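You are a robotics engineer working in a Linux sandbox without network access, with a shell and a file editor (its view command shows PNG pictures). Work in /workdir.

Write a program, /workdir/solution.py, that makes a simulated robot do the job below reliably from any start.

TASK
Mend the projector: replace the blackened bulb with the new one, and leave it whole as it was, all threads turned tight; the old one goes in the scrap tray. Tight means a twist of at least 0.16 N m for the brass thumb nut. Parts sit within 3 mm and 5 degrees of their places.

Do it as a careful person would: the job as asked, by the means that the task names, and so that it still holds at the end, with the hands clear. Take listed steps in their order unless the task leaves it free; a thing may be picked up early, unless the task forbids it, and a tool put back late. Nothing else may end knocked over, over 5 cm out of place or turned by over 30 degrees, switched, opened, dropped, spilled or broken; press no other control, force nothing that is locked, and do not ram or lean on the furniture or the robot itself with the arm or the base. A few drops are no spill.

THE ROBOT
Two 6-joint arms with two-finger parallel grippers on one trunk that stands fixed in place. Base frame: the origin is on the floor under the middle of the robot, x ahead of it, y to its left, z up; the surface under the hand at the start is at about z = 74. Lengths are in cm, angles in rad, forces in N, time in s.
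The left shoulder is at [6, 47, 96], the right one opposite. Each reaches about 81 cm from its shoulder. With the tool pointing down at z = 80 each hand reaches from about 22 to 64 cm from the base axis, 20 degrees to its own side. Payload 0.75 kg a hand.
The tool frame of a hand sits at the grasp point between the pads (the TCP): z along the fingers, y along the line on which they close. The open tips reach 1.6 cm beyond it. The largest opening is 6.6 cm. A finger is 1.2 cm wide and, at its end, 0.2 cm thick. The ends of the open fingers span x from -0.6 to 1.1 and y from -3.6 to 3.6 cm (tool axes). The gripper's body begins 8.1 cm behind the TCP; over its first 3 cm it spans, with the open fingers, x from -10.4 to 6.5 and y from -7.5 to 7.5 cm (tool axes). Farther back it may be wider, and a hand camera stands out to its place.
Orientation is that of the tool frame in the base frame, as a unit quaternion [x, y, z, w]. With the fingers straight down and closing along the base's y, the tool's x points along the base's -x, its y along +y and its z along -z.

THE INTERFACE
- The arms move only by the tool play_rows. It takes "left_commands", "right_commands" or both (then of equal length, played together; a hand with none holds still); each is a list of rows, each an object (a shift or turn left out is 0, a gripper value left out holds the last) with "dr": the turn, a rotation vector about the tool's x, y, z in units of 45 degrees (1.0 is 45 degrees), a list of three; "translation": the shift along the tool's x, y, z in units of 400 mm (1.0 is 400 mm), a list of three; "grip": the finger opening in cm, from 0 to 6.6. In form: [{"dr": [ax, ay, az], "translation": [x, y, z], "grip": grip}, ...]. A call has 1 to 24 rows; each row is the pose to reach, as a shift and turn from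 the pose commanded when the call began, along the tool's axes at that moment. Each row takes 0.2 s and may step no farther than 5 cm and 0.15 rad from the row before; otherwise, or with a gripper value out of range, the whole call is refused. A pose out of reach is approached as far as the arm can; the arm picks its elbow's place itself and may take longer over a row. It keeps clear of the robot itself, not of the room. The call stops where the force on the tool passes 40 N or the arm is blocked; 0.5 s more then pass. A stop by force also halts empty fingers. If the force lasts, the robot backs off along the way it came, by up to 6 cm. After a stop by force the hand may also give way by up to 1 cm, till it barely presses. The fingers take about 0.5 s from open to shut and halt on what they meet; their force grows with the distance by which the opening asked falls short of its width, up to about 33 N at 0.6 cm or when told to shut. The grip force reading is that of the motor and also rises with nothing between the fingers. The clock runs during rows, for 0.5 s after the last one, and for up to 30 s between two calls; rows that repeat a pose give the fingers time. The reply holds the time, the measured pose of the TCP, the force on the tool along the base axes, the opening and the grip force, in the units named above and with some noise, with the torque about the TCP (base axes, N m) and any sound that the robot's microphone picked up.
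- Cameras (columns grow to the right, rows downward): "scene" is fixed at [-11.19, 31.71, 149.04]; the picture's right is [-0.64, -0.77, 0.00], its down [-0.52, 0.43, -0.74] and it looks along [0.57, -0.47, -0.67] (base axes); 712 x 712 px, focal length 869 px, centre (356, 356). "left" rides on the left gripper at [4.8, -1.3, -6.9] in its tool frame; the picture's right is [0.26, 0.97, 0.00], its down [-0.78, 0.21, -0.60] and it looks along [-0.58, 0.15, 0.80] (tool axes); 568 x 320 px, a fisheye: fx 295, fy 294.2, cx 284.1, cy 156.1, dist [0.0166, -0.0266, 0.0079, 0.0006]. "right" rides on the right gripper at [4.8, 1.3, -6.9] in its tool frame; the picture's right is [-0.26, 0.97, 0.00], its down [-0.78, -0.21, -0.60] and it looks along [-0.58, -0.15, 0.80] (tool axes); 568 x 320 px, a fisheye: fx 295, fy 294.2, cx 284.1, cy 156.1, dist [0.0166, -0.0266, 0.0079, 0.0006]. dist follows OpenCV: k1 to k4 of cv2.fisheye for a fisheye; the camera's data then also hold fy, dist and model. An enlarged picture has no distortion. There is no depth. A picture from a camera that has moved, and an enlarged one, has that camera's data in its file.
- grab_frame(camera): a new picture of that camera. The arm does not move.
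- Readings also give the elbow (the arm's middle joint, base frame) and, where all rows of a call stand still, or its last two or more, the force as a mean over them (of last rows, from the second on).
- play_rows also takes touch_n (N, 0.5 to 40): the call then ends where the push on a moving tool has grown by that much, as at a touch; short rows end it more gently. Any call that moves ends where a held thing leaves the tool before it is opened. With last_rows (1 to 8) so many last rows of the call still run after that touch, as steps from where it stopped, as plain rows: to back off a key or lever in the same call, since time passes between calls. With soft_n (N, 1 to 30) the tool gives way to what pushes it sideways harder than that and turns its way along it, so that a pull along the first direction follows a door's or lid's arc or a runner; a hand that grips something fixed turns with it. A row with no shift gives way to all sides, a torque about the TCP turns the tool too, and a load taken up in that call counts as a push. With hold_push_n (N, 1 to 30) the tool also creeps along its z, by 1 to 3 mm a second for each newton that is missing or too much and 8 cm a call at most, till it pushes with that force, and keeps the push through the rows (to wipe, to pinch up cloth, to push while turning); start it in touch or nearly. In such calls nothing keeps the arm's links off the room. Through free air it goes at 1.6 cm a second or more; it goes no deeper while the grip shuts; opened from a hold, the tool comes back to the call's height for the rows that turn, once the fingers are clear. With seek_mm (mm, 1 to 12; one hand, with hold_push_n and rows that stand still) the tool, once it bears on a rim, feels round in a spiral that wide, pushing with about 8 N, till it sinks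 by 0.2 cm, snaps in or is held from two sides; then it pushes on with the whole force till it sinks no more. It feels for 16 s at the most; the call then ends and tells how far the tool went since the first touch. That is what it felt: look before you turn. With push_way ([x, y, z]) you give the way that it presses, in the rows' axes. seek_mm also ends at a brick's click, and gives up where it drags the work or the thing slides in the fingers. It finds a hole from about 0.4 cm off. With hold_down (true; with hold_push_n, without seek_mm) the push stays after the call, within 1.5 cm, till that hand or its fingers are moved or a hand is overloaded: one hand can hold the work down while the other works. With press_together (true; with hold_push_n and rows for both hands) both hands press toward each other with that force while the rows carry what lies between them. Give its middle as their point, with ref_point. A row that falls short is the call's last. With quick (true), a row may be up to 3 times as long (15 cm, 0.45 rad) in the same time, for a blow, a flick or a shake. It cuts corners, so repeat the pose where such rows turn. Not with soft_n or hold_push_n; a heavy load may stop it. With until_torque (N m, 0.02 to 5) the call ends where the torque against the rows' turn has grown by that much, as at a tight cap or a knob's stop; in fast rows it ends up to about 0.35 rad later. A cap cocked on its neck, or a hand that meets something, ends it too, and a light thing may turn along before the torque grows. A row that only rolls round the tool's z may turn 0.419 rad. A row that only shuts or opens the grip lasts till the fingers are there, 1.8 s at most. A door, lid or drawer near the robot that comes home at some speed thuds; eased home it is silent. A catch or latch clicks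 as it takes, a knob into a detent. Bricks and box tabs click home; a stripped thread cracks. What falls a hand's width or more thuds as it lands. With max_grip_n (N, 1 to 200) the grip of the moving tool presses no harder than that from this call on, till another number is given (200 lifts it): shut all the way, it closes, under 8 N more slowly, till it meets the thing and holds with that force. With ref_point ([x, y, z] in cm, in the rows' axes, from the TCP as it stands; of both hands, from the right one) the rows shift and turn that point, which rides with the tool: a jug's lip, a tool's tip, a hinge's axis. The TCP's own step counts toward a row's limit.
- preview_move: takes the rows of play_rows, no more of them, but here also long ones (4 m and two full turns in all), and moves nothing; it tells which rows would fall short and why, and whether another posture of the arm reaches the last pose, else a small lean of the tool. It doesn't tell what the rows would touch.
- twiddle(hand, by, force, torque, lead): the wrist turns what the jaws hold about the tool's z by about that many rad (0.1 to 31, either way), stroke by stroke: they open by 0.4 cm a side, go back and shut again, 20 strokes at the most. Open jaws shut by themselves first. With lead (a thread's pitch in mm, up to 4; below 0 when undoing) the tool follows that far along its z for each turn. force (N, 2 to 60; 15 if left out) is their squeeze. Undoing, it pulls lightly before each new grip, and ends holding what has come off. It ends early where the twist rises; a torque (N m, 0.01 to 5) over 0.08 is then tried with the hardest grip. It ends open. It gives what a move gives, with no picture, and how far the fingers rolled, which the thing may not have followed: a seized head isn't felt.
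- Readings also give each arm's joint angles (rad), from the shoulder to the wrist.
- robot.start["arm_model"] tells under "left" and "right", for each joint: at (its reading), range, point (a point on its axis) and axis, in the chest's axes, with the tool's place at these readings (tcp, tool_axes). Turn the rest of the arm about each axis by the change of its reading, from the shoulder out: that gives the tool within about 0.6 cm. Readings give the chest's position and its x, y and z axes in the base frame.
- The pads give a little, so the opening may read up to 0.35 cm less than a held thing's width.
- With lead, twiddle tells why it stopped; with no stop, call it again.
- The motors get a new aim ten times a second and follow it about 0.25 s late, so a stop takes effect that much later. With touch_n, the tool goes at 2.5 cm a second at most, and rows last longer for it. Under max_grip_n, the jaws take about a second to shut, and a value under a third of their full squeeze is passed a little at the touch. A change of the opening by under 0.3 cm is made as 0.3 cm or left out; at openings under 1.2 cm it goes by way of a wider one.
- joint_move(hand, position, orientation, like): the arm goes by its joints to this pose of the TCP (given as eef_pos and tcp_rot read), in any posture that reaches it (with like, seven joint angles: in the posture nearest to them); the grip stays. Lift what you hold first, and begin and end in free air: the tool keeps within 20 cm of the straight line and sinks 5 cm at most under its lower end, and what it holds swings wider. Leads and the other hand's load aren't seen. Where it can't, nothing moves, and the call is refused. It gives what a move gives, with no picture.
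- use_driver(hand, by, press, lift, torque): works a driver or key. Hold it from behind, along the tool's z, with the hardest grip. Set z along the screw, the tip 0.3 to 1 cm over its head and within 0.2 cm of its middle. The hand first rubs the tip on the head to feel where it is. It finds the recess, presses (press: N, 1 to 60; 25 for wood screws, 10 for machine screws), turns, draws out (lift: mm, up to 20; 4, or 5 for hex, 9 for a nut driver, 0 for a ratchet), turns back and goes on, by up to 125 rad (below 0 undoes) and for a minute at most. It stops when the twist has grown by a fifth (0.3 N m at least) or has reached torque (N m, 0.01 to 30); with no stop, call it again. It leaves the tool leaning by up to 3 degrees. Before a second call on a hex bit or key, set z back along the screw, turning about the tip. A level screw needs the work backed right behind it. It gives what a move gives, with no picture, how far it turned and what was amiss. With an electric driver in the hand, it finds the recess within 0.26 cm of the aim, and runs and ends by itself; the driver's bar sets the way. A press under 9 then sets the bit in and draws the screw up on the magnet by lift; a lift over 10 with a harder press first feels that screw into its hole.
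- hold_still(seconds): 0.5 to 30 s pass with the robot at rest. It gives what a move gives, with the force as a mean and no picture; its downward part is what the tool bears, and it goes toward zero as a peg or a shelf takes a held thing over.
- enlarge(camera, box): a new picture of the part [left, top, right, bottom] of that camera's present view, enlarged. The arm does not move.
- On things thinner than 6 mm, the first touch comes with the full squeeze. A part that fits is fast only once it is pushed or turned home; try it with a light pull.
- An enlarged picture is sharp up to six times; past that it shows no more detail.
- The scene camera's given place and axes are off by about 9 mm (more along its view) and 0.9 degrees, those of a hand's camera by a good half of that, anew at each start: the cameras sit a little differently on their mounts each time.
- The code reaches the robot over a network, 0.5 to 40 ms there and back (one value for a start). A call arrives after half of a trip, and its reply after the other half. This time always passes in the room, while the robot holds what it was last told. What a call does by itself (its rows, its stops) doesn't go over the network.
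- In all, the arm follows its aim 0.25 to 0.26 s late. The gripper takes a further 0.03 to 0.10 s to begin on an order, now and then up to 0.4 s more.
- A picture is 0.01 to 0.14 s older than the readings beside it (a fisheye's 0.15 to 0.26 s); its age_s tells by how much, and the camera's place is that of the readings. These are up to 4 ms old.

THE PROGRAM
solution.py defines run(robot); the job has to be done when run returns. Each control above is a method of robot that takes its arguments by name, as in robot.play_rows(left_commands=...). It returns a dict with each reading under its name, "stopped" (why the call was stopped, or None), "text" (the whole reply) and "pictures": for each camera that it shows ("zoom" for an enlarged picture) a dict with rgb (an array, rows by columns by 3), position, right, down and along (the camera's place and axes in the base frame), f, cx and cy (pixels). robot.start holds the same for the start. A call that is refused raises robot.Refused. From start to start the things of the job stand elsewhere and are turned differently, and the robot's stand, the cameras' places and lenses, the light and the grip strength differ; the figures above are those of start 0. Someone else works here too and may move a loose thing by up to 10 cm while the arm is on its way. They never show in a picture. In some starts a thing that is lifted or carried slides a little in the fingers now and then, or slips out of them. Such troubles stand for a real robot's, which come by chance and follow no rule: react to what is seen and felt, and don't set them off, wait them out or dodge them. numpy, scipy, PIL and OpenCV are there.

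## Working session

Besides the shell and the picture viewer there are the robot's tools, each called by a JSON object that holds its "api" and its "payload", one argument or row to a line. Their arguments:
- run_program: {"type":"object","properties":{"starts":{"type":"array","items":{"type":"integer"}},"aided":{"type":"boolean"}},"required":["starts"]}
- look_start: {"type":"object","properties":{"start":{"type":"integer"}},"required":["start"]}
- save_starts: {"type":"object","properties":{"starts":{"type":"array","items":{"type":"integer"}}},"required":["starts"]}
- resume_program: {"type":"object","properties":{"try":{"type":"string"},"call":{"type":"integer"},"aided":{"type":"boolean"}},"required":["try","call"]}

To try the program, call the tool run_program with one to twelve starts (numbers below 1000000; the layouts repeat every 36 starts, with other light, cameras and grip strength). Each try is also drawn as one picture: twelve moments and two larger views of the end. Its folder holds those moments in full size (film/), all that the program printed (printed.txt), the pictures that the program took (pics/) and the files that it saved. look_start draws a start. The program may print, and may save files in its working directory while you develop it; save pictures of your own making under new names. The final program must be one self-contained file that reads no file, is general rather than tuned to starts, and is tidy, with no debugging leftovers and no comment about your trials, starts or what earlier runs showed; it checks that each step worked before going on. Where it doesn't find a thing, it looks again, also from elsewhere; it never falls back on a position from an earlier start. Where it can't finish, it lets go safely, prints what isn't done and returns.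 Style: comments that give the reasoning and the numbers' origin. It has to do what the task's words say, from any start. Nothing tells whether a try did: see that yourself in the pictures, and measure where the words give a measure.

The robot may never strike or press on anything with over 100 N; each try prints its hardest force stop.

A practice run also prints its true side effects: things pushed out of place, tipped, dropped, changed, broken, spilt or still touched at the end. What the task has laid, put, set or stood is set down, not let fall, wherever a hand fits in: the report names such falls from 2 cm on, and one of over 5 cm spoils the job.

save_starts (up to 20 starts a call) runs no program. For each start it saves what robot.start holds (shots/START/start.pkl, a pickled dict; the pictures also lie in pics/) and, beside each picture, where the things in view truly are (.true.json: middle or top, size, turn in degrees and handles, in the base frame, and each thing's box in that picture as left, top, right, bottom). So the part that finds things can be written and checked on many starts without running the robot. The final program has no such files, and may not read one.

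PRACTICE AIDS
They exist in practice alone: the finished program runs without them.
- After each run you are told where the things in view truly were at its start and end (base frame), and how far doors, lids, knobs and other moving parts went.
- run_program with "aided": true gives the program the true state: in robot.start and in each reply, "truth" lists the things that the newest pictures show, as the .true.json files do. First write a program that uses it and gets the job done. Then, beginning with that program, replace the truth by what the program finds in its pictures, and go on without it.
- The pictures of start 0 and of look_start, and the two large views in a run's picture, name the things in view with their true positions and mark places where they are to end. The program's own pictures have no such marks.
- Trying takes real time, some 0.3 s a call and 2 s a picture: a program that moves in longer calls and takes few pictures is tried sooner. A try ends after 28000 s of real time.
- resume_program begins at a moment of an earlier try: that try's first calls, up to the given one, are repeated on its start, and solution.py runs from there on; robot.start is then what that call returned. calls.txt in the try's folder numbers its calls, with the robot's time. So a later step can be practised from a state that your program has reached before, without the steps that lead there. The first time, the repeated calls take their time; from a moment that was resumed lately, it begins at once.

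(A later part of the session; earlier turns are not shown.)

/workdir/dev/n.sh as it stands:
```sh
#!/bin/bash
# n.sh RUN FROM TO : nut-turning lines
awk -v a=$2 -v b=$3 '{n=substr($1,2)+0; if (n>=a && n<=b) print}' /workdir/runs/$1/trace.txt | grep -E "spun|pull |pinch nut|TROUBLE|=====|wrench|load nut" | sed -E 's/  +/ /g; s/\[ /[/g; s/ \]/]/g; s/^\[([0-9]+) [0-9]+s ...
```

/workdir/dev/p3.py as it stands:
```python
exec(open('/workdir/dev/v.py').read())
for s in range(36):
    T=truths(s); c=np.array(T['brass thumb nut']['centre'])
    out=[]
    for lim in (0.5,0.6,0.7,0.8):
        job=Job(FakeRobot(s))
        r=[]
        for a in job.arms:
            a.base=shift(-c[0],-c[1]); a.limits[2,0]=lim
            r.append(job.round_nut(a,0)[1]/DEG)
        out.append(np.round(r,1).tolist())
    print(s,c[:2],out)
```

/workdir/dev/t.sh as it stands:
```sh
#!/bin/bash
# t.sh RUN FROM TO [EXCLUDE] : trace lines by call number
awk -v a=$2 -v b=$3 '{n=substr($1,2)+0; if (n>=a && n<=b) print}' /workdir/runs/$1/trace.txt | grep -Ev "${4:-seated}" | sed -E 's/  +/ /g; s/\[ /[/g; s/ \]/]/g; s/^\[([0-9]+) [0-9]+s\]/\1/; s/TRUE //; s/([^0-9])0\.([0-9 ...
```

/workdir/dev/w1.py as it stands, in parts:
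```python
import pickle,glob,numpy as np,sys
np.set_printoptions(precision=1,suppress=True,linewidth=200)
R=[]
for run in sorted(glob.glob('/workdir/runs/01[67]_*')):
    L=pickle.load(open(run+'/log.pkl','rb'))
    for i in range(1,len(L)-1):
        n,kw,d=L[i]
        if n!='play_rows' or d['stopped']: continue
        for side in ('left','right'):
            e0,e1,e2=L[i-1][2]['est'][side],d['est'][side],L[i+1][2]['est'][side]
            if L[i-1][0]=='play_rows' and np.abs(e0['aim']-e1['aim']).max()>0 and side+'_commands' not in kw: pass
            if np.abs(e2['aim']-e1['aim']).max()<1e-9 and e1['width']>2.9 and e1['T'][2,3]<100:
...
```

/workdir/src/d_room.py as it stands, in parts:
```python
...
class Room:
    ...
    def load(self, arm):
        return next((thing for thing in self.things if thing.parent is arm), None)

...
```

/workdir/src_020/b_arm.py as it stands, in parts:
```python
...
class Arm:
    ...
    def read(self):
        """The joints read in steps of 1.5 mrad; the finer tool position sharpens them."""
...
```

```bash
cd /workdir && cat dev/l.py; python3 dev/l.py 021_start54 left 726 772 | cut -c1-200
```

```text
import pickle,sys,numpy as np
np.set_printoptions(precision=2,suppress=True,linewidth=220)
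run,side,a,b=sys.argv[1],sys.argv[2],int(sys.argv[3]),int(sys.argv[4])
off=int(sys.argv[5]) if len(sys.argv)>5 else 0
L=pickle.load(open(f'/workdir/runs/{run}/log.pkl','rb'))
for i,(n,kw,d) in enumerate(L):
    k=i+1+off
    if not a<=k<=b: continue
    e=d['est'][side]; T=e['T']; pad=T[:3,:3]@[0.43,0,1.5]+T[:3,3]
    if n=='grab_frame': print(k,'pic',[x for x in d if 'joint' in x]); continue
    if side+'_commands' not in kw and n=='play_rows': continue
    aim=L[min(i+1,len(L)-1)][2]['est'][side]['aim']
    o={k:(len(v) if isinstance(v,list) else v) for k,v in kw.items()}
    print(k,f"{d['time_s']:.1f}",' '.join(f'{k[:3]}={v}' for k,v in o.items()),pad,'q',np.round(e['q']*1000).astype(int),'daim',np.round((aim-e['aim'])*1000).astype(int),'lag',np.round((aim-e['q'])*1000).astype(int),'F',d[side+'_contact_force'],'Mz',d[side+'_wrist_torque'][2],'w',d[side+'_gripper_width'],d[side+'_finger_force'],d['stopped'] or '')
726 1332.5 lef=22 [-0.68 -0.26 90.38] q [  667   878   649    66  1573 -2845] daim [    0     0     0    -1    43 -2652] lag [ 0 -8  3  0  4 -8] F [2.4, -1.3, -2.4] Mz -0.01 w 2.5 7.6 
727 1333.7 lef=2 [-0.7  -0.21 90.26] q [  667   878   653    66  1571 -2850] daim [0 0 0 0 0 0] lag [ 1 -8 -1  0  6 -3] F [8.9, -7.0, 0.9] Mz 0.01 w 4.21 0.1 
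728 1337.0 lef=13 [-1.55  0.04 90.47] q [ 667  878  646   65 1581  552] daim [   0    0    0    0    0 3406] lag [ 1 -8  6  1 -3  1] F [7.1, -4.7, 0.5] Mz -0.03 w 4.21 0.0 
729 1340.0 lef=12 [-0.87 -0.4  90.67] q [ 667  877  641   65 1584 2845] daim [   0    0    0    0    0 2297] lag [ 0 -7 11  1 -6  5] F [-3.7, 3.0, -1.9] Mz 0.02 w 4.21 0.1 
730 pic []
731 1341.7 lef=4 [-0.71 -0.38 89.8 ] q [ 667  887  652   59 1565 2845] daim [  0  26   2  -8 -10  -3] lag [ 0  9  1 -1  2  2] F [-5.3, 5.3, -1.2] Mz 0.02 w 4.21 0.0 
732 1343.1 lef=4 [-0.94 -0.09 89.6 ] q [ 667  887  658   56 1576 2845] daim [ 0 -8  4 -3 12  0] lag [ 0  1 -1  0  3  2] F [-3.7, 2.7, -1.3] Mz -0.02 w 4.21 0.0 
733 1344.4 lef=4 [-0.7  -0.3  90.14] q [ 667  887  641   56 1578 2845] daim [  0   0 -12   2  -5  -1] lag [ 0  1  5  1 -4  1] F [-2.8, 2.2, -0.2] Mz -0.01 w 4.21 0.0 
734 1345.8 lef=4 [-0.67 -0.35 90.12] q [ 667  887  642   58 1575 2845] daim [ 0 11  3  0  2  0] lag [ 0 12  7  0  2  1] F [0.4, -0.1, 1.8] Mz -0.02 w 4.21 0.1 
735 1347.9 lef=2 max=9.0 [-0.78 -0.24 89.63] q [ 667  895  641   58 1580 2845] daim [0 0 0 0 0 0] lag [ 1  3  7  0 -4  1] F [4.6, -1.8, 5.2] Mz 0.0 w 2.5 8.7 
736 1353.1 lef=23 [-0.66 -0.33 89.4 ] q [ 666  899  642   70 1532 -189] daim [    0     0     0    16   -48 -3050] lag [  2   0   7   4  -3 -15] F [-0.3, 1.7, 6.0] Mz 0.09 w 2.49 8.5 
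737 1358.1 lef=22 [-1.33 -0.   89.41] q [  668   895   649    73  1599 -2824] daim [    0     0     0    -3    54 -2649] lag [ -1   4  -1  -2 -16 -29] F [-7.3, 5.6, 7.3] Mz 0.28 w 2.44 7.1 
738 1359.2 lef=2 [-1.19 -0.33 89.55] q [  670   894   646    76  1588 -2850] daim [0 0 0 0 0 0] lag [-3  5  3 -4 -5 -2] F [-6.3, 4.8, 0.2] Mz -0.02 w 4.15 0.1 
739 1362.4 lef=13 [-1.75 -0.09 89.73] q [ 669  894  640   70 1584  548] daim [   0    0    0    0    0 3406] lag [-2  5  8  1 -1  5] F [4.0, -3.1, 1.4] Mz -0.02 w 4.15 0.1 
740 1365.3 lef=12 [-1.15 -0.45 89.71] q [ 669  894  641   70 1588 2848] daim [   0    0    0    0    0 2297] lag [-2  5  8  1 -5  2] F [-7.5, 5.9, -1.9] Mz 0.0 w 4.15 0.0 
741 pic []
742 1367.1 lef=4 [-0.76 -0.37 89.88] q [ 669  892  639   56 1578 2852] daim [  0 -29   0 -19  -9   3] lag [ -2 -23   9  -4  -5   1] F [1.0, -0.2, -3.0] Mz 0.01 w 4.15 0.0 
743 1369.0 lef=2 max=9.0 [-0.65 -0.35 90.1 ] q [ 669  883  650   52 1568 2854] daim [0 0 0 0 0 0] lag [ -2 -14  -1   0   6  -1] F [5.2, -4.2, -0.4] Mz 0.02 w 2.55 6.4 
744 1373.0 lef=17 [-0.8  -0.22 90.62] q [ 668  874  649   49 1545  616] daim [    0     0     8     0   -40 -2249] lag [  0  -5   8   3 -11 -12] F [-1.8, 1.2, -0.8] Mz 0.04 w 2.53 5.8 
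745 1376.0 lef=17 [-1.26 -0.69 90.9 ] q [ 678  869  648   79 1552 -829] daim [   10     0    -9    27    18 -1433] lag [0 0 0 0 0 0] F [-5.8, 3.3, 0.0] Mz -0.02 w 1.15 0.0 stopped in row 12 (left hand
746 1377.2 lef=3 [-1.2  -0.6  90.89] q [ 678  869  649   73 1551 -822] daim [ 0 -6 11  0 -1 -1] lag [ 0 -6 10  6  0 -8] F [7.9, -7.4, 5.8] Mz -0.01 w 0.0 0.1 
747 1378.3 lef=2 [-1.07 -0.59 90.94] q [ 675  868  650   76 1546 -824] daim [0 0 0 0 0 0] lag [ 2 -5  9  4  5 -7] F [9.1, -7.6, 6.2] Mz 0.0 w 1.19 0.1 
749 1381.3 lef=6 [-1.21 -0.12 93.51] q [ 672  865  569   72 1637 -820] daim [  -6   20 -114   -1  103    8] lag [  0  18 -24   6  18  -2] F [-8.1, 6.3, -1.5] Mz 0.01 w 1.2 0.1 
750 1385.8 lef=18 [-1.2  -0.12 93.41] q [ 665  846  609   58 1612 1204] daim [  -5  -55   71  -19  -41 2028] lag [  2 -18   7   1   2   2] F [7.7, -5.2, 1.4] Mz -0.03 w 1.2 0.0 
751 1389.9 lef=18 [-0.51  0.1  92.99] q [ 663  841  634   47 1599 2852] daim [  -2  -12   25   -7  -15 1645] lag [  1 -25   7   5  -1  -1] F [0.0, -0.8, -3.0] Mz 0.04 w 1.2 0.1 
752 1391.5 lef=2 [-0.51  0.09 93.19] q [ 663  834  641   47 1593 2857] daim [0 0 0 0 0 0] lag [  1 -18   0   5   5  -6] F [6.5, -4.5, 0.6] Mz 0.01 w 6.6 0.0 
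753 pic []
754 1394.9 lef=2 [-0.51  0.09 93.19] q [ 663  834  641   47 1593 2857] daim [0 0 0 0 0 0] lag [  1 -18   0   5   5  -6] F [6.5, -4.5, 1.3] Mz 0.03 w 4.2 0.0 
755 1396.6 lef=6 [-0.58 -0.26 91.31] q [ 665  867  640   57 1582 2854] daim [  6  59  -3  11 -11  -5] lag [ 5  8 -2  6  5 -9] F [-5.7, 5.1, -0.9] Mz 0.04 w 4.2 0.1 
756 pic []
757 1398.4 lef=4 [-0.74 -0.23 91.51] q [ 666  863  641   58 1587 2851] daim [  3 -34   2  -4   7  -3] lag [  7 -22  -1   2   7  -9] F [1.8, -1.7, -2.8] Mz -0.03 w 4.2 0.1 
758 1399.5 lef=3 [-0.77 -0.2  90.92] q [ 666  871  644   58 1585 2847] daim [-1 36 10  1 -6  2] lag [ 6  5  6  2  3 -4] F [-6.7, 4.7, -0.6] Mz 0.02 w 4.2 0.0 
759 1400.7 lef=3 [-0.89 -0.34 90.55] q [ 671  878  644   54 1583 2850] daim [ 2  7 -1 -2 -3  5] lag [ 3  6  4  4  2 -1] F [-6.2, 5.2, -0.4] Mz -0.04 w 4.2 0.2 
760 1401.9 lef=3 [-0.86 -0.38 90.3 ] q [ 670  882  644   56 1580 2854] daim [-5  7  0  4 -3 -2] lag [-1  8  4  6  2 -7] F [-4.7, 2.8, 0.4] Mz -0.01 w 4.2 0.1 
761 1403.0 lef=3 [-0.88 -0.37 89.64] q [ 670  894  644   56 1578 2854] daim [ 0  7  0 -2 -3 -6] lag [ -1   3   5   5   2 -13] F [-7.6, 6.5, -1.6] Mz 0.03 w 4.2 0.1 
762 pic []
763 1404.8 lef=4 [-0.72 -0.43 89.83] q [ 669  895  635   58 1579 2854] daim [  0 -30   0   0  -1   6] lag [  0 -27  13   2   0  -7] F [10.5, -8.8, -0.3] Mz -0.01 w 4.2 0.0 
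764 1406.1 lef=4 [-0.74 -0.23 90.03] q [ 669  890  639   51 1583 2859] daim [ 1 -1 -8 -6 10  7] lag [  2 -23   1   4   6  -5] F [1.0, -0.3, -2.3] Mz -0.02 w 4.2 0.0 
765 1408.3 lef=2 max=9.0 [-0.68 -0.33 90.31] q [ 670  890  630   51 1587 2859] daim [0 0 0 0 0 0] lag [  1 -23  10   4   2  -6] F [8.0, -7.1, 1.5] Mz -0.01 w 2.53 9.5 
766 1412.6 lef=17 [-1.08 -0.24 90.65] q [ 670  881  635   51 1566  618] daim [    1     7    -6    -4   -33 -2251] lag [  1  -7   0   0 -10 -15] F [-7.2, 5.4, -2.9] Mz 0.04 w 1.69 6.2 
767 1414.1 lef=17 [-0.66  0.58 90.5 ] q [ 658  879  642   50 1565  211] daim [ -13    6    8   -2    9 -392] lag [0 0 0 0 0 0] F [-1.0, -0.6, 3.9] Mz 0.01 w 0.0 0.7 stopped in row 5 (left hand): the h
768 1415.3 lef=3 [-0.89  0.57 90.44] q [ 661  876  651   49 1566  213] daim [ 3 -9  3  5  3 -7] lag [ 1 -5 -6  5  2 -9] F [-2.8, 2.6, -0.6] Mz 0.0 w 0.0 0.9 
769 1416.4 lef=2 [-1.04  0.41 90.45] q [ 664  876  651   51 1566  211] daim [0 0 0 0 0 0] lag [-3 -5 -6  4  1 -7] F [0.9, -1.8, 3.2] Mz 0.03 w 1.22 0.8 
771 1419.4 lef=15 [-1.86  0.26 90.45] q [ 674  861  679   52 1569  269] daim [ 13 -10  34  -2   1  65] lag [0 0 0 0 0 0] F [-3.1, 1.6, -0.8] Mz 0.04 w 1.22 1.0 stopped in row 6 (left hand): the force 
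772 1420.5 lef=3 [-2.13  0.28 90.42] q [ 675  860  681   58 1578  267] daim [ 3 -9  3  5  3 -7] lag [ 3 -9  1 -1 -6 -5] F [-5.5, 4.1, -2.8] Mz 0.08 w 1.22 0.6 
```

```bash
cd /workdir && cat src/d_room.py
```

```text
# ------------------------------------------------------------------ the room

def grid(half, step):
    """Level shifts of up to half cm either way."""
    axis = np.arange(-round(half / step), round(half / step) + 1) * step
    return np.array(list(itertools.product(axis, axis, [0.0])))


def tinted(edges):
    return edges[edges[:, 9:].any(1)]


def thinned(edges, most):
    return edges[np.linspace(0, len(edges) - 1, min(most, len(edges))).astype(int)]


class Room:
    """What is known of the things and the arms: finds things in pictures and moves the arms among them."""

    def __init__(self, robot):
        self.link = Link(robot)
        self.arms = self.link.arms = [Arm(self.link, side) for side in ("left", "right")]
        self.things = make_things()
        self.projector, self.tray, self.cover, self.nut, self.glass, self.old, self.new = self.things
        self.projector.set(self.projector.resting(0, 0, 0))
        for thing in (self.cover, self.nut, self.glass, self.old):
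            thing.set(self.projector.T @ thing.seat, self.projector)
        self.leaflet_x = 11.5  # its foot leaves the board 2 cm of room
        self.pressing = None  # the arm that holds the projector down

    def other(self, arm):
        return self.arms[arm is self.arms[0]]

    def load(self, arm):
        return next((thing for thing in self.things if thing.parent is arm), None)

    def parts(self, skip=()):
        return FURNITURE + [part for thing in self.things if thing.local is not None and thing not in skip
                            for part in placed(thing.T, thing.parts)]

    def obstacles(self, *skip):
        return Solids(self.parts(skip) + placed(shift(self.leaflet_x), LEAFLET) + placed(self.arms[0].base, [STAND]))

    # Seeing.

    def look(self, arm, opening=None):
        """A picture from a hand, with the other arm masked. An empty hand first goes to the opening."""
        if opening and self.load(arm) is None and abs(arm.width - opening) > 0.3:
            arm.grip(opening)
        view, other = arm.look(), self.other(arm)
        centres, radii, _ = other.balls(other.q, other.width)
        mask, ahead = view.mask.astype(np.uint8), apply(inv(view.T), centres)
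        sizes = (radii + 0.7) * view.f[0] / np.linalg.norm(ahead, axis=1)
        for uv, size in zip(view.project(centres)[ahead[:, 2] > 0], sizes[ahead[:, 2] > 0]):
            cv2.circle(mask, (int(uv[0]), int(uv[1])), int(size), 1, -1)
        view.mask = mask > 0
        return view

    def visible(self, thing, T, eye):
        """The edge samples of a thing at T, and of all that sits on it, that nothing hides from the eye."""
        group = {thing: np.eye(4), **{t: t.local for t in self.things if t.parent is thing}}
        parts = self.parts(group) + [part for t, at in group.items() for part in placed(T @ at, t.parts)]
        # In the socket, neither bulb stands out well against the lamp plate.
        edges = np.vstack([moved(at, t.edges(apply(inv(T @ at), eye))) for t, at in group.items()
                           if t is thing or not isinstance(t, Bulb)])
        return edges[~Solids(parts).hide(apply(T, edges[:, :3]), eye)]

    def fit(self, thing, view, start, sigma, reach, frame=np.eye(4)):
        """Fits a thing whose edges are within reach cm of where start puts them; start and sigma are
        in the given frame. The fit is sure if most of what should show does, with the right tints."""
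        eye = view.T[:3, 3]
        pixels = view.f[0] / np.linalg.norm(eye - (frame @ start)[:3, 3])  # to the cm
        reach = max(3.0, reach * pixels)
        # The models hold to about half a millimetre.
        fit = fit_pose(lambda X: [(view, self.visible(thing, frame @ X, eye), lambda Y: inv(frame @ Y) @ view.T)],
                       start, sigma, (reach, 0.5 * reach + 1, 2), np.clip(0.07 * pixels, 1.1, 2.0))
        fit.T = frame @ fit.T
        edges = tinted(moved(fit.T, self.visible(thing, fit.T, eye)))
        edges = edges[view.shows(view.project(edges[:, :3]))]
        fit.score = contrast(view, edges, view.T, np.zeros((1, 3)), min(thing.gap, 3 / pixels))[0]
        fit.sure = fit.good >= 20 and fit.share > 0.55 and fit.score > 0.38
        return fit

    def match(self, thing, view, start, half, sigma):
        """Fits a thing that is within half cm of start, from the three likeliest places, each at its likeliest turn."""
        moves, eye, fits = grid(half, 0.1), view.T[:3, 3], []
        fine = max(0.13, 1.8 * np.linalg.norm(eye - start[:3, 3]) / view.f[0])
        edges = thinned(moved(start, self.visible(thing, start, eye)), 150)
        middle = edges[:, :3].mean(0) if len(edges) else start[:3, 3]
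        turns = [yawed(yaw * sigma[2], middle) @ shift(*-middle) for yaw in (np.arange(-0.9, 1, 0.3) if thing.symmetry else [0])]
        scores = np.array([sum(contrast(view, moved(T, edges), view.T, moves, gap) for gap in (fine, thing.gap)) for T in turns])
        score = scores.max(0) - 0.05 * np.linalg.norm(moves, axis=1)
        for _ in range(3):
            best = score.argmax()
            fits.append(self.fit(thing, view, shift(*moves[best]) @ turns[scores[:, best].argmax()] @ start, sigma, 0.15))
            score[np.linalg.norm(moves - moves[best], axis=1) < 0.25] -= 2
        return max(fits, key=lambda fit: fit.good * fit.score)

    def levelled(self, thing, T):
        """The pose in which a thing that is about at T would rest. A bulb may lie in the tray, the nut on anything."""
        rest = thing.resting(T[0, 3], T[1, 3], thing.yaw(T))
        if thing is self.nut:
            plumb = rest[:3, 3] + np.arange(0, T[2, 3] + 0.7 - rest[2, 3], 0.05)[:, None] * EZ
            rest[2, 3] = max(plumb[Solids(self.parts([thing])).distance(plumb) < 0.02, 2], default=rest[2, 3])
        return shift(0, 0, 0.4) @ rest if isinstance(thing, Bulb) and self.in_tray(rest) else rest

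    def in_tray(self, T):
        return self.tray.local is not None and (np.abs(apply(inv(self.tray.T), T[:3, 3])[:2]) < (2.4, 4.4)).all()

    def sight(self, view, thing, half):
        """Places a thing anew from a picture, if it is within half cm of where it was. Tells whether it is."""
        if thing.parent is None:
            fit = self.match(thing, view, self.levelled(thing, thing.T), half, thing.spread)
            if fit.sure:
                thing.set(fit.T)
            return fit.sure
        if not self.sight(view, self.projector, half):
            return False
        # What sits on the projector has a millimetre or so of play there.
        if not isinstance(thing, Bulb):
            fit = self.fit(thing, view, thing.T, np.array([0.3 * DEG, 0.3 * DEG, 1.5 * DEG, 0.08, 0.08, 0.1]), 0.15)
            if fit.sure:
                thing.set(fit.T, self.projector)
        return True

    def sight_load(self, view, arm):
        """Places what a hand holds anew from a picture. Tells whether it was seen there."""
        thing, tool = self.load(arm), arm.T
        # The pads leave it free to swing about their line, and to slide, mostly downward.
        sigma = np.array([0.7 * DEG, 4 * DEG, 1.2 * DEG, 0.3, 0.06, 0.3])
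        fit = self.fit(thing, view, thing.local, sigma, 0.2, tool)
        if fit.share < 0.65:
            slips = [inv(tool) @ shift(0, 0, -drop) @ tool @ pose(turn(EY * swing * DEG), PAD) @ shift(*-PAD)
                     for drop in np.arange(-0.5, 2.1, 0.25) for swing in (0, -7, 7, -15, 15, -30, 30)]
            slipped = max((self.fit(thing, view, slip @ thing.local, sigma, 0.2, tool) for slip in slips), key=lambda fit: fit.good)
            if slipped.good > 1.2 * fit.good:
                fit = slipped
        # The fingers prove that it is there, so its tints need not.
        seen = fit.good >= 20 and fit.share > 0.55
        if seen:
            thing.set(fit.T, arm)
        return seen

    def sweep(self, thing, view, starts, half):
        """For each start, the best of the places within half cm, with its score; the best first."""
        gap, eye = min(t.gap for t in self.things if thing in (t, t.parent)), view.T[:3, 3]
        moves, ranked = grid(half, 1.2 * gap), []
        for T in starts:
            # The projector hides much of itself, and is best known by what sits on it.
            edges = self.visible(thing, T, eye) if thing is self.projector else thing.edges(apply(inv(T), eye))
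            edges = thinned(tinted(moved(T, edges)), 37)
            if view.shows(view.project(edges[:, :3])).sum() > 7:
                score = contrast(view, edges, view.T, moves, gap) * len(edges) / 37
                ranked.append((score.max(), shift(*moves[score.argmax()]) @ T))
        return sorted(ranked, key=lambda entry: -entry[0])

    def search(self, view, thing, centre):
        """Looks for a thing at rest, turned any way, within 14 cm of a point. Tells whether it was found."""
        # The projector takes long to try, but it cannot have turned far.
        if thing is self.projector:
            yaws = thing.yaw(thing.T) + np.arange(-30, 31, 6) * DEG
        else:
            yaws = np.arange(0, thing.symmetry, thing.gap * 45 * DEG) if thing.symmetry else [0]
        half = 2.0 if thing.symmetry else 1.0
        starts = [self.levelled(thing, shift(0, 0, 20) @ thing.resting(*(centre + tile)[:2], yaw))
                  for tile in grid(14 - half, 2 * half) for yaw in yaws]
        guesses = [T for _, T in self.sweep(thing, view, starts, half)[:6]] + [thing.T] * (thing.local is not None)
        fits = [self.match(thing, view, self.levelled(thing, T), 1.0, thing.spread * [1, 1, 2, 1, 1, 1]) for T in guesses]
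        # Out of so many places a wrong one may fit by chance, so more is asked here.
        whole = len(thing.edges(np.array([20.0, 0, 20])))
        others = Solids(self.parts([t for t in self.things if t.lost or thing in (t, t.parent)]))
        fits = [fit for fit in fits if fit.sure and fit.score > 0.65 and fit.good > 0.4 * whole
                and others.distance(apply(fit.T, thing.points)).min() > -0.6]
        if fits:
            thing.set(max(fits, key=lambda fit: fit.score * fit.good).T)
            self.leaflet_x = max(self.leaflet_x, thing.T[0, 3] + 3.5)
        return bool(fits)

    def in_seat(self, view, thing):
        """Looks whether a thing that was lost near its seat sits there. Tells whether it does."""
        if thing.local is None or self.above_seat(thing) is None or not self.sight(view, self.projector, 1.5):
            return False
        fit = self.fit(thing, view, self.projector.T @ thing.seat, np.array([0.3 * DEG, 0.3 * DEG, 1.5 * DEG, 0.1, 0.1, 0.4]), 0.5)
        if fit.sure and fit.score > 0.65:
            thing.set(fit.T, self.projector)
        return not thing.lost

    def above_seat(self, thing):
        """How high a thing is above its seat, or None if it is somewhere else."""
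        offset = None if thing.seat is None else between(self.projector.T @ thing.seat, thing.T)[3:]
        return offset[2] if offset is not None and np.hypot(*offset[:2]) < 1 else None

    def find(self, thing):
        """Looks for a loose thing round its last place, then all over the board, from several sides."""
        last = np.array([0, -10, BOARD]) if thing.local is None else self.levelled(thing, thing.T)[:3, 3]
        places = [np.array([x, y, BOARD + thing.foot]) for x in (-9, 9) for y in (-18, -6, 8, 21, 33)]
        for point in [last] + sorted(places, key=lambda p: np.linalg.norm(p - last)) + [last]:
            arms = sorted(self.arms, key=lambda arm: np.linalg.norm(arm.shoulder - point) + 10 * (self.load(arm) is not None))
            for swing in (0, 80 * DEG, -80 * DEG)[:3 if point is last else 1]:
                arm = next((arm for arm in arms if self.look_at(arm, point, 17, swing)), None)
                view = arm and self.look(arm, OPEN)
                if view and (self.in_seat(view, thing) or self.search(view, thing, point)):
                    return
        raise Trouble(f"the {thing.name} is nowhere to be seen")

    def vantage(self, arm, point, distance, yaw, sideways=0.0, room=2.5):
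        """A pose that has the point distance cm ahead of the tool, in the part of the picture that the
        fingers leave free. The tool leans toward its shoulder as far as it must to get there."""
        home, load, mark = heading(arm.shoulder - point), self.load(arm), (point + 2.5 * EZ)[None]
        solids, sights = self.obstacles(load), Solids(self.parts([load]))
        for lean in np.arange(0, 61, 6) * DEG:
            T = pose(tipped(home, lean) @ tipped(home + np.pi / 2, sideways) @ tool_down(yaw), point)
            T = T @ shift(0.43 * distance - 2, 0, -distance)
            q = arm.posture(T)
            if q is not None and arm.slack(q) > 0.1 and self.clearance(arm, q, arm.width, solids, load) > room:
                return None if sights.distance(mark)[0] > 0 and sights.hide(mark, (T @ arm.mount)[:3, 3])[0] else T
        return None

    def look_at(self, arm, point, distance, swing=0.0):
        """Brings the camera to see a point, looking about away from the shoulder plus swing. Tells whether it can."""
        for more in np.array([0, 40, -40, 80, -80, 130, -130]) * DEG:
            T = self.vantage(arm, point, distance, heading(point - arm.shoulder) + swing + more)
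            if T is not None:
                self.rest(self.other(arm))
                self.travel(arm, T)
                return True
        return False

    # Calibration.

    def place_camera(self, view, half):
        """The camera's true pose from the cover's louvres, which are within half cm of where they should be."""
        cover = self.cover
        starts = [shift(*(tile + EZ * z)) @ cover.T @ shift(0, 4.4) @ yawed(a * DEG) @ shift(0, -4.4)
                  for tile in grid(half - 3, 6) for z in (-1.6, 0, 1.6) for a in (-7, 0, 7)]
        board = box_outline(*BOARD_SPAN, BOARD, BOARD, EZ * 100, ANY, 1.0)
        sights = Solids(self.parts())

        def fit(edges, T, tilt, reaches):
            return fit_pose(lambda X: [(view, edges[~sights.hide(edges[:, :3], X[:3, 3])], lambda Y: Y)],
                            T, [tilt] * 3 + [3] * 3, reaches)

        # The slots repeat, so the places one slot on either side are tried as well.
        slots, top = moved(cover.T, louvre_edges()), moved(cover.T, COVER_TOP)
        guesses = [shift(0, dy) @ cover.T @ inv(T) @ view.T for _, T in self.sweep(cover, view, starts, 3)[:2] for dy in (0, -0.8, 0.8)]
        fits = [fit(top, fit(slots, T, 0.02, (2.5, 2)).T, 0.1, (3, 2, 1.5)) for T in guesses]
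        best = max(fits, key=lambda f: f.good, default=Fit(view.T))
        return fit(np.vstack([top, board]), best.T, 0.1, (4, 3, 2, 1.5)) if best.good > 90 and best.share > 0.75 else None

    def calibrate(self, arm, half):
        """Learns an arm's faults from pictures of the cover in different postures. Tells whether it worked."""
        point = apply(self.cover.T, (0, 3, 0))
        ways = [(0, 0, 13), (65, 0, 10), (125, 25, 10), (-65, -25, 10), (-125, 0, 8), (0, 30, 8),
                (30, -30, 13), (-30, 10, 15), (95, -10, 13), (-95, 15, 13)]
        for swing, sideways, distance in ways:
            T = self.vantage(arm, point, distance, heading(point - arm.shoulder) + swing * DEG, sideways * DEG, 4.0)
            if T is None:
                continue
            self.travel(arm, T)
            if arm.mount_measured or arm.measure_mount():
                camera = self.place_camera(arm.look(), 3 if arm.sightings else half)
                if camera:
                    arm.learn(camera)
            if len(arm.sightings) >= 6:
                break
        return len(arm.sightings) >= 4

    def survey(self):
        """Finds the projector with the left hand's camera and calibrates both arms on it."""
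        left, right = self.arms
        for arm in self.arms:
            if arm.sightings:
                self.rest(arm)
            arm.sightings = []
        # Nothing on the table is over 100.5 cm high, so these first moves need no map.
        right.move(self.rest_pose(right), 12)
        for x, y in ((43, 6), (43, 18), (43, -6), (35, 6), (51, 6)):
            # The world is first taken to lie where the hand is about to look.
            left.base = shift(-x, 3 - y)
            T = left.base @ pose(tipped(110 * DEG, 20 * DEG) @ tool_down(-45 * DEG), (x, y, 89.2)) @ shift(5, 0, -16)
            left.move(T, 12)
            camera = (left.mount_measured or left.measure_mount()) and self.place_camera(left.look(), 15)
            if camera:
                left.learn(camera)
                break
        else:
            raise Trouble("the projector is nowhere to be seen")
        if not self.calibrate(left, 3):
            raise Trouble("the left arm could not be calibrated")
        self.rest(left)
        right.base = shift(*left.base[:2, 3])
        if not self.calibrate(right, 9):
            raise Trouble("the right arm could not be calibrated")
        self.surveyed = True

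    # Moving.

    def clearance(self, arm, q, width, solids, load=None, other=None):
        """The least distance of an arm, with its load, from the solids, the other arm's balls and itself."""
        centres, radii, T = arm.balls(q, width)
        # The bracket can fold back onto the forearm.
        gaps = [(solids.distance(centres) - radii).min(), cdist(centres[radii == BODY_BALL], centres[-9:-3]).min() - 3.5]
        if load:
            gaps.append(solids.distance(apply(T @ load.local, load.points)).min())
        if other:
            gaps.append((cdist(centres, other[0]) - radii[:, None] - other[1]).min())
        return min(gaps)

    def scene(self, arm):
        """The arguments of clearance for an arm as things stand."""
        other, load = self.other(arm), self.load(arm)
        return arm.width, self.obstacles(load), load, other.balls(other.q, other.width)

    def ways_out(self, arm, start, scene):
        """Straight ways from a posture, upward or back along the tool, that bring the arm no nearer
        to anything: lists of postures 1 cm apart. The first is to stay."""
        T, least = arm.true(start), min(self.clearance(arm, start, *scene), 1.0) - 0.2
        ways = [[start]]
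        for direction in (EZ, -T[:3, 2]):
            way = [start]
            for step in range(1, 13):
                q = arm.solve(shift(*direction * step) @ T, way[-1])
                if q is None or arm.slack(q) < -0.08 or self.clearance(arm, q, *scene) < least:
                    break
                way = way + [q]
                ways += [way] * (step in (3, 7, 12))
        return ways

    def route(self, arm, goal):
        """A free way to a posture: slowly straight out, by the joints with the shoulder raised as far
        as needed, and slowly straight in. Gives the postures of these three legs, or None."""
        scene, raises, up = self.scene(arm), (0, 0.1, 0.22, 0.4, 0.65), -np.eye(6)[1]
        options = itertools.product(self.ways_out(arm, arm.q, scene), self.ways_out(arm, goal, scene), raises, raises)
        for out, into, a, b in sorted(options, key=lambda o: (len(o[0]) + len(o[1])) / 25 + o[2] + o[3])[:500]:
            postures, gone = arm.rows([out[-1], out[-1] + a * up, into[-1] + b * up, into[-1]])
            first, last = self.clearance(arm, out[-1], *scene), self.clearance(arm, into[-1], *scene)
            # At speed the arm cuts corners by a centimetre or so; near the ends it is slow.
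            needed = np.minimum(2.0, np.minimum(first + 0.2 * gone, last + 0.2 * (gone[-1] - gone)) - 0.25)
            if all(self.clearance(arm, q, *scene) >= need for q, need in zip(postures, needed)):
                return out[1:], postures, into[-2::-1]
        return None

    def travel(self, arm, T):
        goal = arm.posture(T)
        goal = None if goal is None else arm.solve(T, goal)
        legs = None if goal is None else self.route(arm, goal)
        if legs is None:
            raise Trouble(f"the {arm.side} arm has no free way to {np.round(T[:3, 3], 1)}")
        for postures in legs:
            if len(postures):
                arm.follow(postures)
        miss = between(T, arm.T)
        if np.linalg.norm(miss[:3]) > 6 * DEG or np.linalg.norm(miss[3:]) > 2:
            arm.aim = arm.q.copy()
            raise Trouble(f"the {arm.side} arm fell short of {np.round(T[:3, 3], 1)}")

    def rest_pose(self, arm):
        """In front of its own shoulder and above everything."""
        return arm.base @ pose(tool_down(), (27, 1.03 * arm.points[1, 1], 106))

    def rest(self, arm):
        if arm is not self.pressing and np.linalg.norm(arm.T[:3, 3] - self.rest_pose(arm)[:3, 3]) > 5:
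            self.travel(arm, self.rest_pose(arm))
```

```bash
cd /workdir && cat > dev/h1.py <<'E'
import pickle,sys,glob,numpy as np
import matplotlib; matplotlib.use('Agg'); import matplotlib.pyplot as plt
rows=[]
for f in sorted(glob.glob('/workdir/runs/02[01]_*/log.pkl')):
    L=pickle.load(open(f,'rb'))
    for i in range(1,len(L)-1):
        n,kw,d=L[i]
        for side in ('left','right'):
            if n=='play_rows' and side+'_commands' in kw and not d['stopped'] and not L[i-1][2].get('stopped'):
                a0=d['est'][side]['aim']; a1=L[i+1][2]['est'][side]['aim']; q0=L[i-1][2]['est'][side]['q']; q1=d['est'][side]['q']
                if np.abs(a1-a0)[:3].max()<1e-4 and abs(a1-a0)[5]>1 and d[side+'_gripper_width']>4:
                    rows.append((int(f.split('start')[1].split('/')[0]),q0[2],*(a0-q0)[1:3],*(q1-q0)[1:3],*(a1-q1)[1:3]))
r=np.array(rows); print(r.shape)
fig,ax=plt.subplots(1,3,figsize=(15,5))
s=ax[0].scatter(r[:,2]*1000,r[:,4]*1000,c=r[:,1],s=10,cmap='jet',vmax=1.3); ax[0].set_title('shoulder lag before vs dq'); plt.colorbar(s)
ax[1].scatter(r[:,1],r[:,5]*1000,s=10); ax[1].set_title('elbow vs d elbow')
ax[2].scatter(r[:,0]+np.random.rand(len(r))*.5,r[:,6]*1000,c=r[:,1],s=10,cmap='jet',vmax=1.3); ax[2].set_title('start vs lag after')
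plt.tight_layout(); plt.savefig('pics/a.png',dpi=70)
E
python3 dev/h1.py; python3 dev/p3.py 2>&1 | tail -40 | cut -c1-100
```

```text
0 [36.7  5.1] [[0.0, 7.0], [0.0, 8.5], [0.0, 10.5], [0.0, 12.5]]
1 [36.7  5.1] [[0.0, 7.0], [0.0, 8.5], [0.0, 10.5], [0.0, 12.5]]
2 [36.7  5.1] [[0.0, 7.0], [0.0, 8.5], [0.0, 10.5], [0.0, 12.5]]
3 [41.7 15.1] [[0.0, inf], [0.0, inf], [0.0, inf], [0.0, inf]]
4 [41.7  0.1] [[3.0, 3.5], [4.5, 5.0], [6.5, 7.0], [8.5, 9.0]]
5 [41.7  5.1] [[0.0, 14.0], [0.0, 15.5], [0.0, 17.5], [0.0, 19.5]]
6 [41.7 -4.9] [[13.5, 0.0], [15.0, 0.0], [17.0, 0.0], [19.0, 0.0]]
7 [41.7  5.1] [[0.0, 14.0], [0.0, 15.5], [0.0, 17.5], [0.0, 19.5]]
8 [36.7  0.1] [[0.0, 0.0], [0.0, 0.0], [0.0, 0.0], [1.0, 1.5]]
9 [41.7  5.1] [[0.0, 14.0], [0.0, 15.5], [0.0, 17.5], [0.0, 19.5]]
10 [41.7  0.1] [[3.0, 3.5], [4.5, 5.0], [6.5, 7.0], [8.5, 9.0]]
11 [41.7  5.1] [[0.0, 14.0], [0.0, 15.5], [0.0, 17.5], [0.0, 19.5]]
12 [46.7  5.1] [[1.5, 21.5], [3.0, 23.0], [5.0, 25.0], [7.0, 27.0]]
13 [41.7  0.1] [[3.0, 3.5], [4.5, 5.0], [6.5, 7.0], [8.5, 9.0]]
14 [46.7  5.1] [[1.5, 21.5], [3.0, 23.0], [5.0, 25.0], [7.0, 27.5]]
15 [36.7 10.1] [[0.0, 18.5], [0.0, 20.0], [0.0, 21.5], [0.0, 24.0]]
16 [36.7 10.1] [[0.0, 18.5], [0.0, 20.0], [0.0, 21.5], [0.0, 24.0]]
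17 [41.7  5.1] [[0.0, 14.0], [0.0, 15.5], [0.0, 17.5], [0.0, 19.5]]
18 [51.7 10.1] [[2.5, inf], [4.0, inf], [6.0, inf], [8.0, inf]]
19 [51.7 10.1] [[2.5, inf], [4.0, inf], [6.0, inf], [8.0, inf]]
20 [36.7 15.1] [[0.0, inf], [0.0, inf], [0.0, inf], [0.0, inf]]
21 [41.7  5.1] [[0.0, 14.0], [0.0, 15.5], [0.0, 17.5], [0.0, 19.5]]
22 [41.7 15.1] [[0.0, inf], [0.0, inf], [0.0, inf], [0.0, inf]]
23 [41.7 10.1] [[0.0, 25.0], [0.0, 26.5], [0.0, 28.5], [0.0, inf]]
24 [41.7  5.1] [[0.0, 14.0], [0.0, 15.5], [0.0, 17.5], [0.0, 19.5]]
25 [46.7 10.1] [[0.0, inf], [0.0, inf], [0.0, inf], [0.0, inf]]
26 [36.7  0.1] [[0.0, 0.0], [0.0, 0.0], [0.0, 0.0], [1.0, 1.5]]
27 [41.7  0.1] [[3.0, 3.5], [4.5, 5.0], [6.5, 7.0], [8.5, 9.0]]
28 [36.7 15.1] [[0.0, inf], [0.0, inf], [0.0, inf], [0.0, inf]]
29 [36.7 10.1] [[0.0, 18.5], [0.0, 20.0], [0.0, 21.5], [0.0, 24.0]]
30 [41.7 15.1] [[0.0, inf], [0.0, inf], [0.0, inf], [0.0, inf]]
31 [46.7 10.1] [[0.0, inf], [0.0, inf], [0.0, inf], [0.0, inf]]
32 [46.7 10.1] [[0.0, inf], [0.0, inf], [0.0, inf], [0.0, inf]]
33 [41.7  5.1] [[0.0, 14.0], [0.0, 15.5], [0.0, 17.5], [0.0, 19.5]]
34 [46.7 15.1] [[0.0, inf], [0.0, inf], [0.0, inf], [0.0, inf]]
35 [41.7 15.1] [[0.0, inf], [0.0, inf], [0.0, inf], [0.0, inf]]Traceback (most recent call last):
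  File "/workdir/dev/h1.py", line 2, in <module>
    import matplotlib; matplotlib.use('Agg'); import matplotlib.pyplot as plt
    ^^^^^^^^^^^^^^^^^
ModuleNotFoundError: No module named 'matplotlib'
```

```bash
cd /workdir && python3 - <<'E'
s=open('dev/h1.py').read()
s=s.replace("import matplotlib; matplotlib.use('Agg'); import matplotlib.pyplot as plt\n","")
s=s[:s.index('fig,ax')]+'''
np.set_printoptions(precision=1,suppress=True,linewidth=200)
for lo,hi in ((0.5,0.68),(0.68,0.78),(0.78,0.95),(0.95,2)):
    m=(r[:,1]>lo)&(r[:,1]<=hi); print('elbow',lo,hi,m.sum(),'d elbow rms',(r[m,5].std()*1000).round(1))
    for a in range(-30,16,5):
        k=m&(r[:,2]*1000>a)&(r[:,2]*1000<=a+5)
        if k.sum(): print('  lag',a,a+5,k.sum(),'dq1 mean %.1f rms %.1f'%(r[k,4].mean()*1000,r[k,4].std()*1000))
for s in np.unique(r[:,0]):
    m=r[:,0]==s; print(int(s),'elbow %.2f'%r[m,1].mean(),'lag after',np.percentile(r[m,6]*1000,[5,50,95]),'d elbow %.1f d sh %.1f'%(r[m,5].std()*1000,r[m,4].std()*1000))
'''
open('dev/h1.py','w').write(s)
E
python3 dev/h1.py
```

```text
(498, 8)
elbow 0.5 0.68 200 d elbow rms 9.3
  lag -25 -20 6 dq1 mean -0.8 rms 0.3
  lag -20 -15 19 dq1 mean -0.5 rms 2.3
  lag -15 -10 68 dq1 mean 0.0 rms 1.0
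  lag -10 -5 51 dq1 mean -0.1 rms 1.4
  lag -5 0 41 dq1 mean -0.1 rms 1.6
  lag 0 5 14 dq1 mean -0.1 rms 2.0
  lag 5 10 1 dq1 mean 2.2 rms 0.0
elbow 0.68 0.78 38 d elbow rms 6.9
  lag -25 -20 4 dq1 mean -0.0 rms 0.2
  lag -20 -15 21 dq1 mean -0.1 rms 0.4
  lag -15 -10 7 dq1 mean -0.0 rms 0.6
  lag -10 -5 4 dq1 mean -0.1 rms 0.4
  lag 0 5 2 dq1 mean 0.0 rms 0.5
elbow 0.78 0.95 160 d elbow rms 5.6
  lag -25 -20 11 dq1 mean 0.3 rms 0.3
  lag -20 -15 31 dq1 mean 0.1 rms 0.6
  lag -15 -10 35 dq1 mean 0.1 rms 0.4
  lag -10 -5 70 dq1 mean 0.0 rms 0.4
  lag -5 0 12 dq1 mean 0.1 rms 0.4
  lag 0 5 1 dq1 mean 1.8 rms 0.0
elbow 0.95 2 100 d elbow rms 2.3
  lag -30 -25 1 dq1 mean -0.5 rms 0.0
  lag -25 -20 12 dq1 mean -0.1 rms 0.3
  lag -20 -15 10 dq1 mean -0.1 rms 0.3
  lag -15 -10 26 dq1 mean -0.0 rms 0.2
  lag -10 -5 44 dq1 mean 0.0 rms 0.3
  lag -5 0 7 dq1 mean 0.2 rms 0.4
37 elbow 1.10 lag after [-19.8 -11.3  -2.1] d elbow 2.6 d sh 0.3
38 elbow 1.13 lag after [-22.4 -11.5  -6.7] d elbow 1.9 d sh 0.3
40 elbow 0.63 lag after [-11.5  -5.3   1.6] d elbow 11.6 d sh 2.4
41 elbow 0.90 lag after [-16.1  -8.3  -1.3] d elbow 6.2 d sh 0.6
42 elbow 0.86 lag after [-21.2  -9.5  -6.3] d elbow 4.8 d sh 0.5
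43 elbow 0.87 lag after [-16.   -7.   -4.9] d elbow 4.6 d sh 0.3
44 elbow 0.73 lag after [-19.1 -15.7  -0.2] d elbow 6.7 d sh 0.5
45 elbow 0.81 lag after [-22.5 -16.9  -6.8] d elbow 6.4 d sh 0.7
46 elbow 0.63 lag after [-18.3 -13.2  -9. ] d elbow 8.8 d sh 1.0
47 elbow 0.87 lag after [-19.5  -8.   -3.5] d elbow 4.7 d sh 0.3
48 elbow 0.63 lag after [-14.4  -5.    1.5] d elbow 7.2 d sh 0.5
49 elbow 0.64 lag after [-18.7 -11.4  -4.4] d elbow 7.0 d sh 1.1
54 elbow 0.63 lag after [-16.4 -11.7   1.2] d elbow 8.0 d sh 0.9
55 elbow 0.63 lag after [-11.9  -4.7   2.9] d elbow 6.9 d sh 1.4
61 elbow 0.86 lag after [-22.7 -11.6  -6.6] d elbow 6.2 d sh 0.3
62 elbow 0.74 lag after [-22.1 -17.6  -9.2] d elbow 7.7 d sh 0.4
63 elbow 0.63 lag after [-23.1 -13.5  -3.4] d elbow 12.0 d sh 1.6
71 elbow 1.37 lag after [-22.2  -7.5  -5.4] d elbow 0.5 d sh 0.3
74 elbow 1.13 lag after [-24.4  -9.9  -5.6] d elbow 3.2 d sh 0.3
```

```bash
cd /workdir && for r in 40 43 49 63 48 55 74 71; do echo "== $r"; n=$(grep -m1 "===== 13" runs/021_start$r/trace.txt | sed -E 's/^\[([0-9]+).*/\1/'); dev/n.sh 021_start$r $n 100000 | grep -E "spun|wrench|TROUBLE" | sed -E 's/^[0-9]+ spun [a-z]+ [^ ]+ twist ([^ ]+) F.*pad \[[^ ]+ [^ ]+ ([^ ]+)\].*/\1@\2/; s/^[0-9]+ wrench ([^ ]+).*/W\1/; s/^[0-9]+ TROUBLE (.{0,45}).*/T(\1)/' | tr '\n' ' '; echo; done
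```

```text
== 40
.015@.34 -.025@.03 -.046@.76 -.017@.04 -.001@.11 -.026@.99 -.007@1.37 W.136 .095@1.11 T(the fingers shut to 1.4 cm on the nut) W.150 .015@.65 W.258 
== 43
.045@.3 -.011@.42 -.022@.77 .015@.52 .006@.57 -.043@.76 .038@.72 W.246 
== 49
-.004@-.03 T(stopped in row 10 (left hand): the held thing) -.026@.4 .012@.38 -.023@.39 .019@.02 .000@.4 .014@.95 W.242 
== 63
-.008@1.05 -.040@.13 .012@.83 .001@-.03 -.001@1.23 .019@.83 .096@.3 W.214 
== 48
.020@.77 -.029@.32 .029@.2 -.000@.64 -.017@.75 .010@.22 T(stopped in row 15 (left hand): the held thing) .023@.26 W.241 
== 55
-.009@.19 -.010@.96 .017@-.23 -.044@.53 T(stopped in row 14 (left hand): the held thing) -.033@.62 T(the fingers shut to .0 cm on the nut) .045@.09 .017@.6 W.209 
== 74
.003@.04 -.005@.51 -.038@.62 -.012@.41 -.009@.58 -.001@.58 .060@.86 W.268 
== 71
-.017@.49 -.048@.5 -.018@.52 -.002@.63 -.014@.6 -.039@.63 -.020@.68 W.255 
```

```bash
cd /workdir && W=170 dev/t.sh 021_start44 240 420 "seated|match|search|advance|push" | head -70
```

```text
251 plan old bulb inf 1.1s None
251 plan old bulb 2.3 .3s ('left', 'lean 1', array([0. , 0. , 1.4]))
253 travel left [-.09 4.37 92.02] q [.97 .65 1.07 -.05 1.41 -.62] err [-.03 -.3 .2] .1s
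268 pinch old bulb 2.35 pad in thing [-0. -.12 1.32]
269 heard: pop
273 ===== 7 lay the old bulb in the tray
273 TROUBLE the left arm cannot bring the old bulb to its place
278 ===== 7 lay the old bulb in the tray
278 TROUBLE the left arm cannot bring the old bulb to its place
283 ===== 7 lay the old bulb in the tray
283 TROUBLE the left arm cannot bring the old bulb to its place
288 ===== 7 lay the old bulb in the tray
288 TROUBLE the left arm cannot bring the old bulb to its place
293 ===== 7 lay the old bulb in the tray
293 TROUBLE the left arm cannot bring the old bulb to its place
298 ===== 14 empty the left hand
298 ===== 14 set the old bulb down
300 travel right [-10.1 -47.45 105.61] q [-.09 -.49 2.05 .1 1.6 .02] err [-.5 -.05 -.31] .2s
303 travel left [-12.47 38.16 81.04] q [-.08 .48 2.26 .53 1.31 2.34] err [.31 .11 .09] 3.5s
314 ===== 14 empty the right hand
314 ===== 14 take the left hand away
316 travel left [-9.52 48.71 105.79] q [-.07 -.48 2.04 -.04 1.6 -.06] err [-.23 .15 -.3] .1s
316 ===== 14 take the right hand away
```

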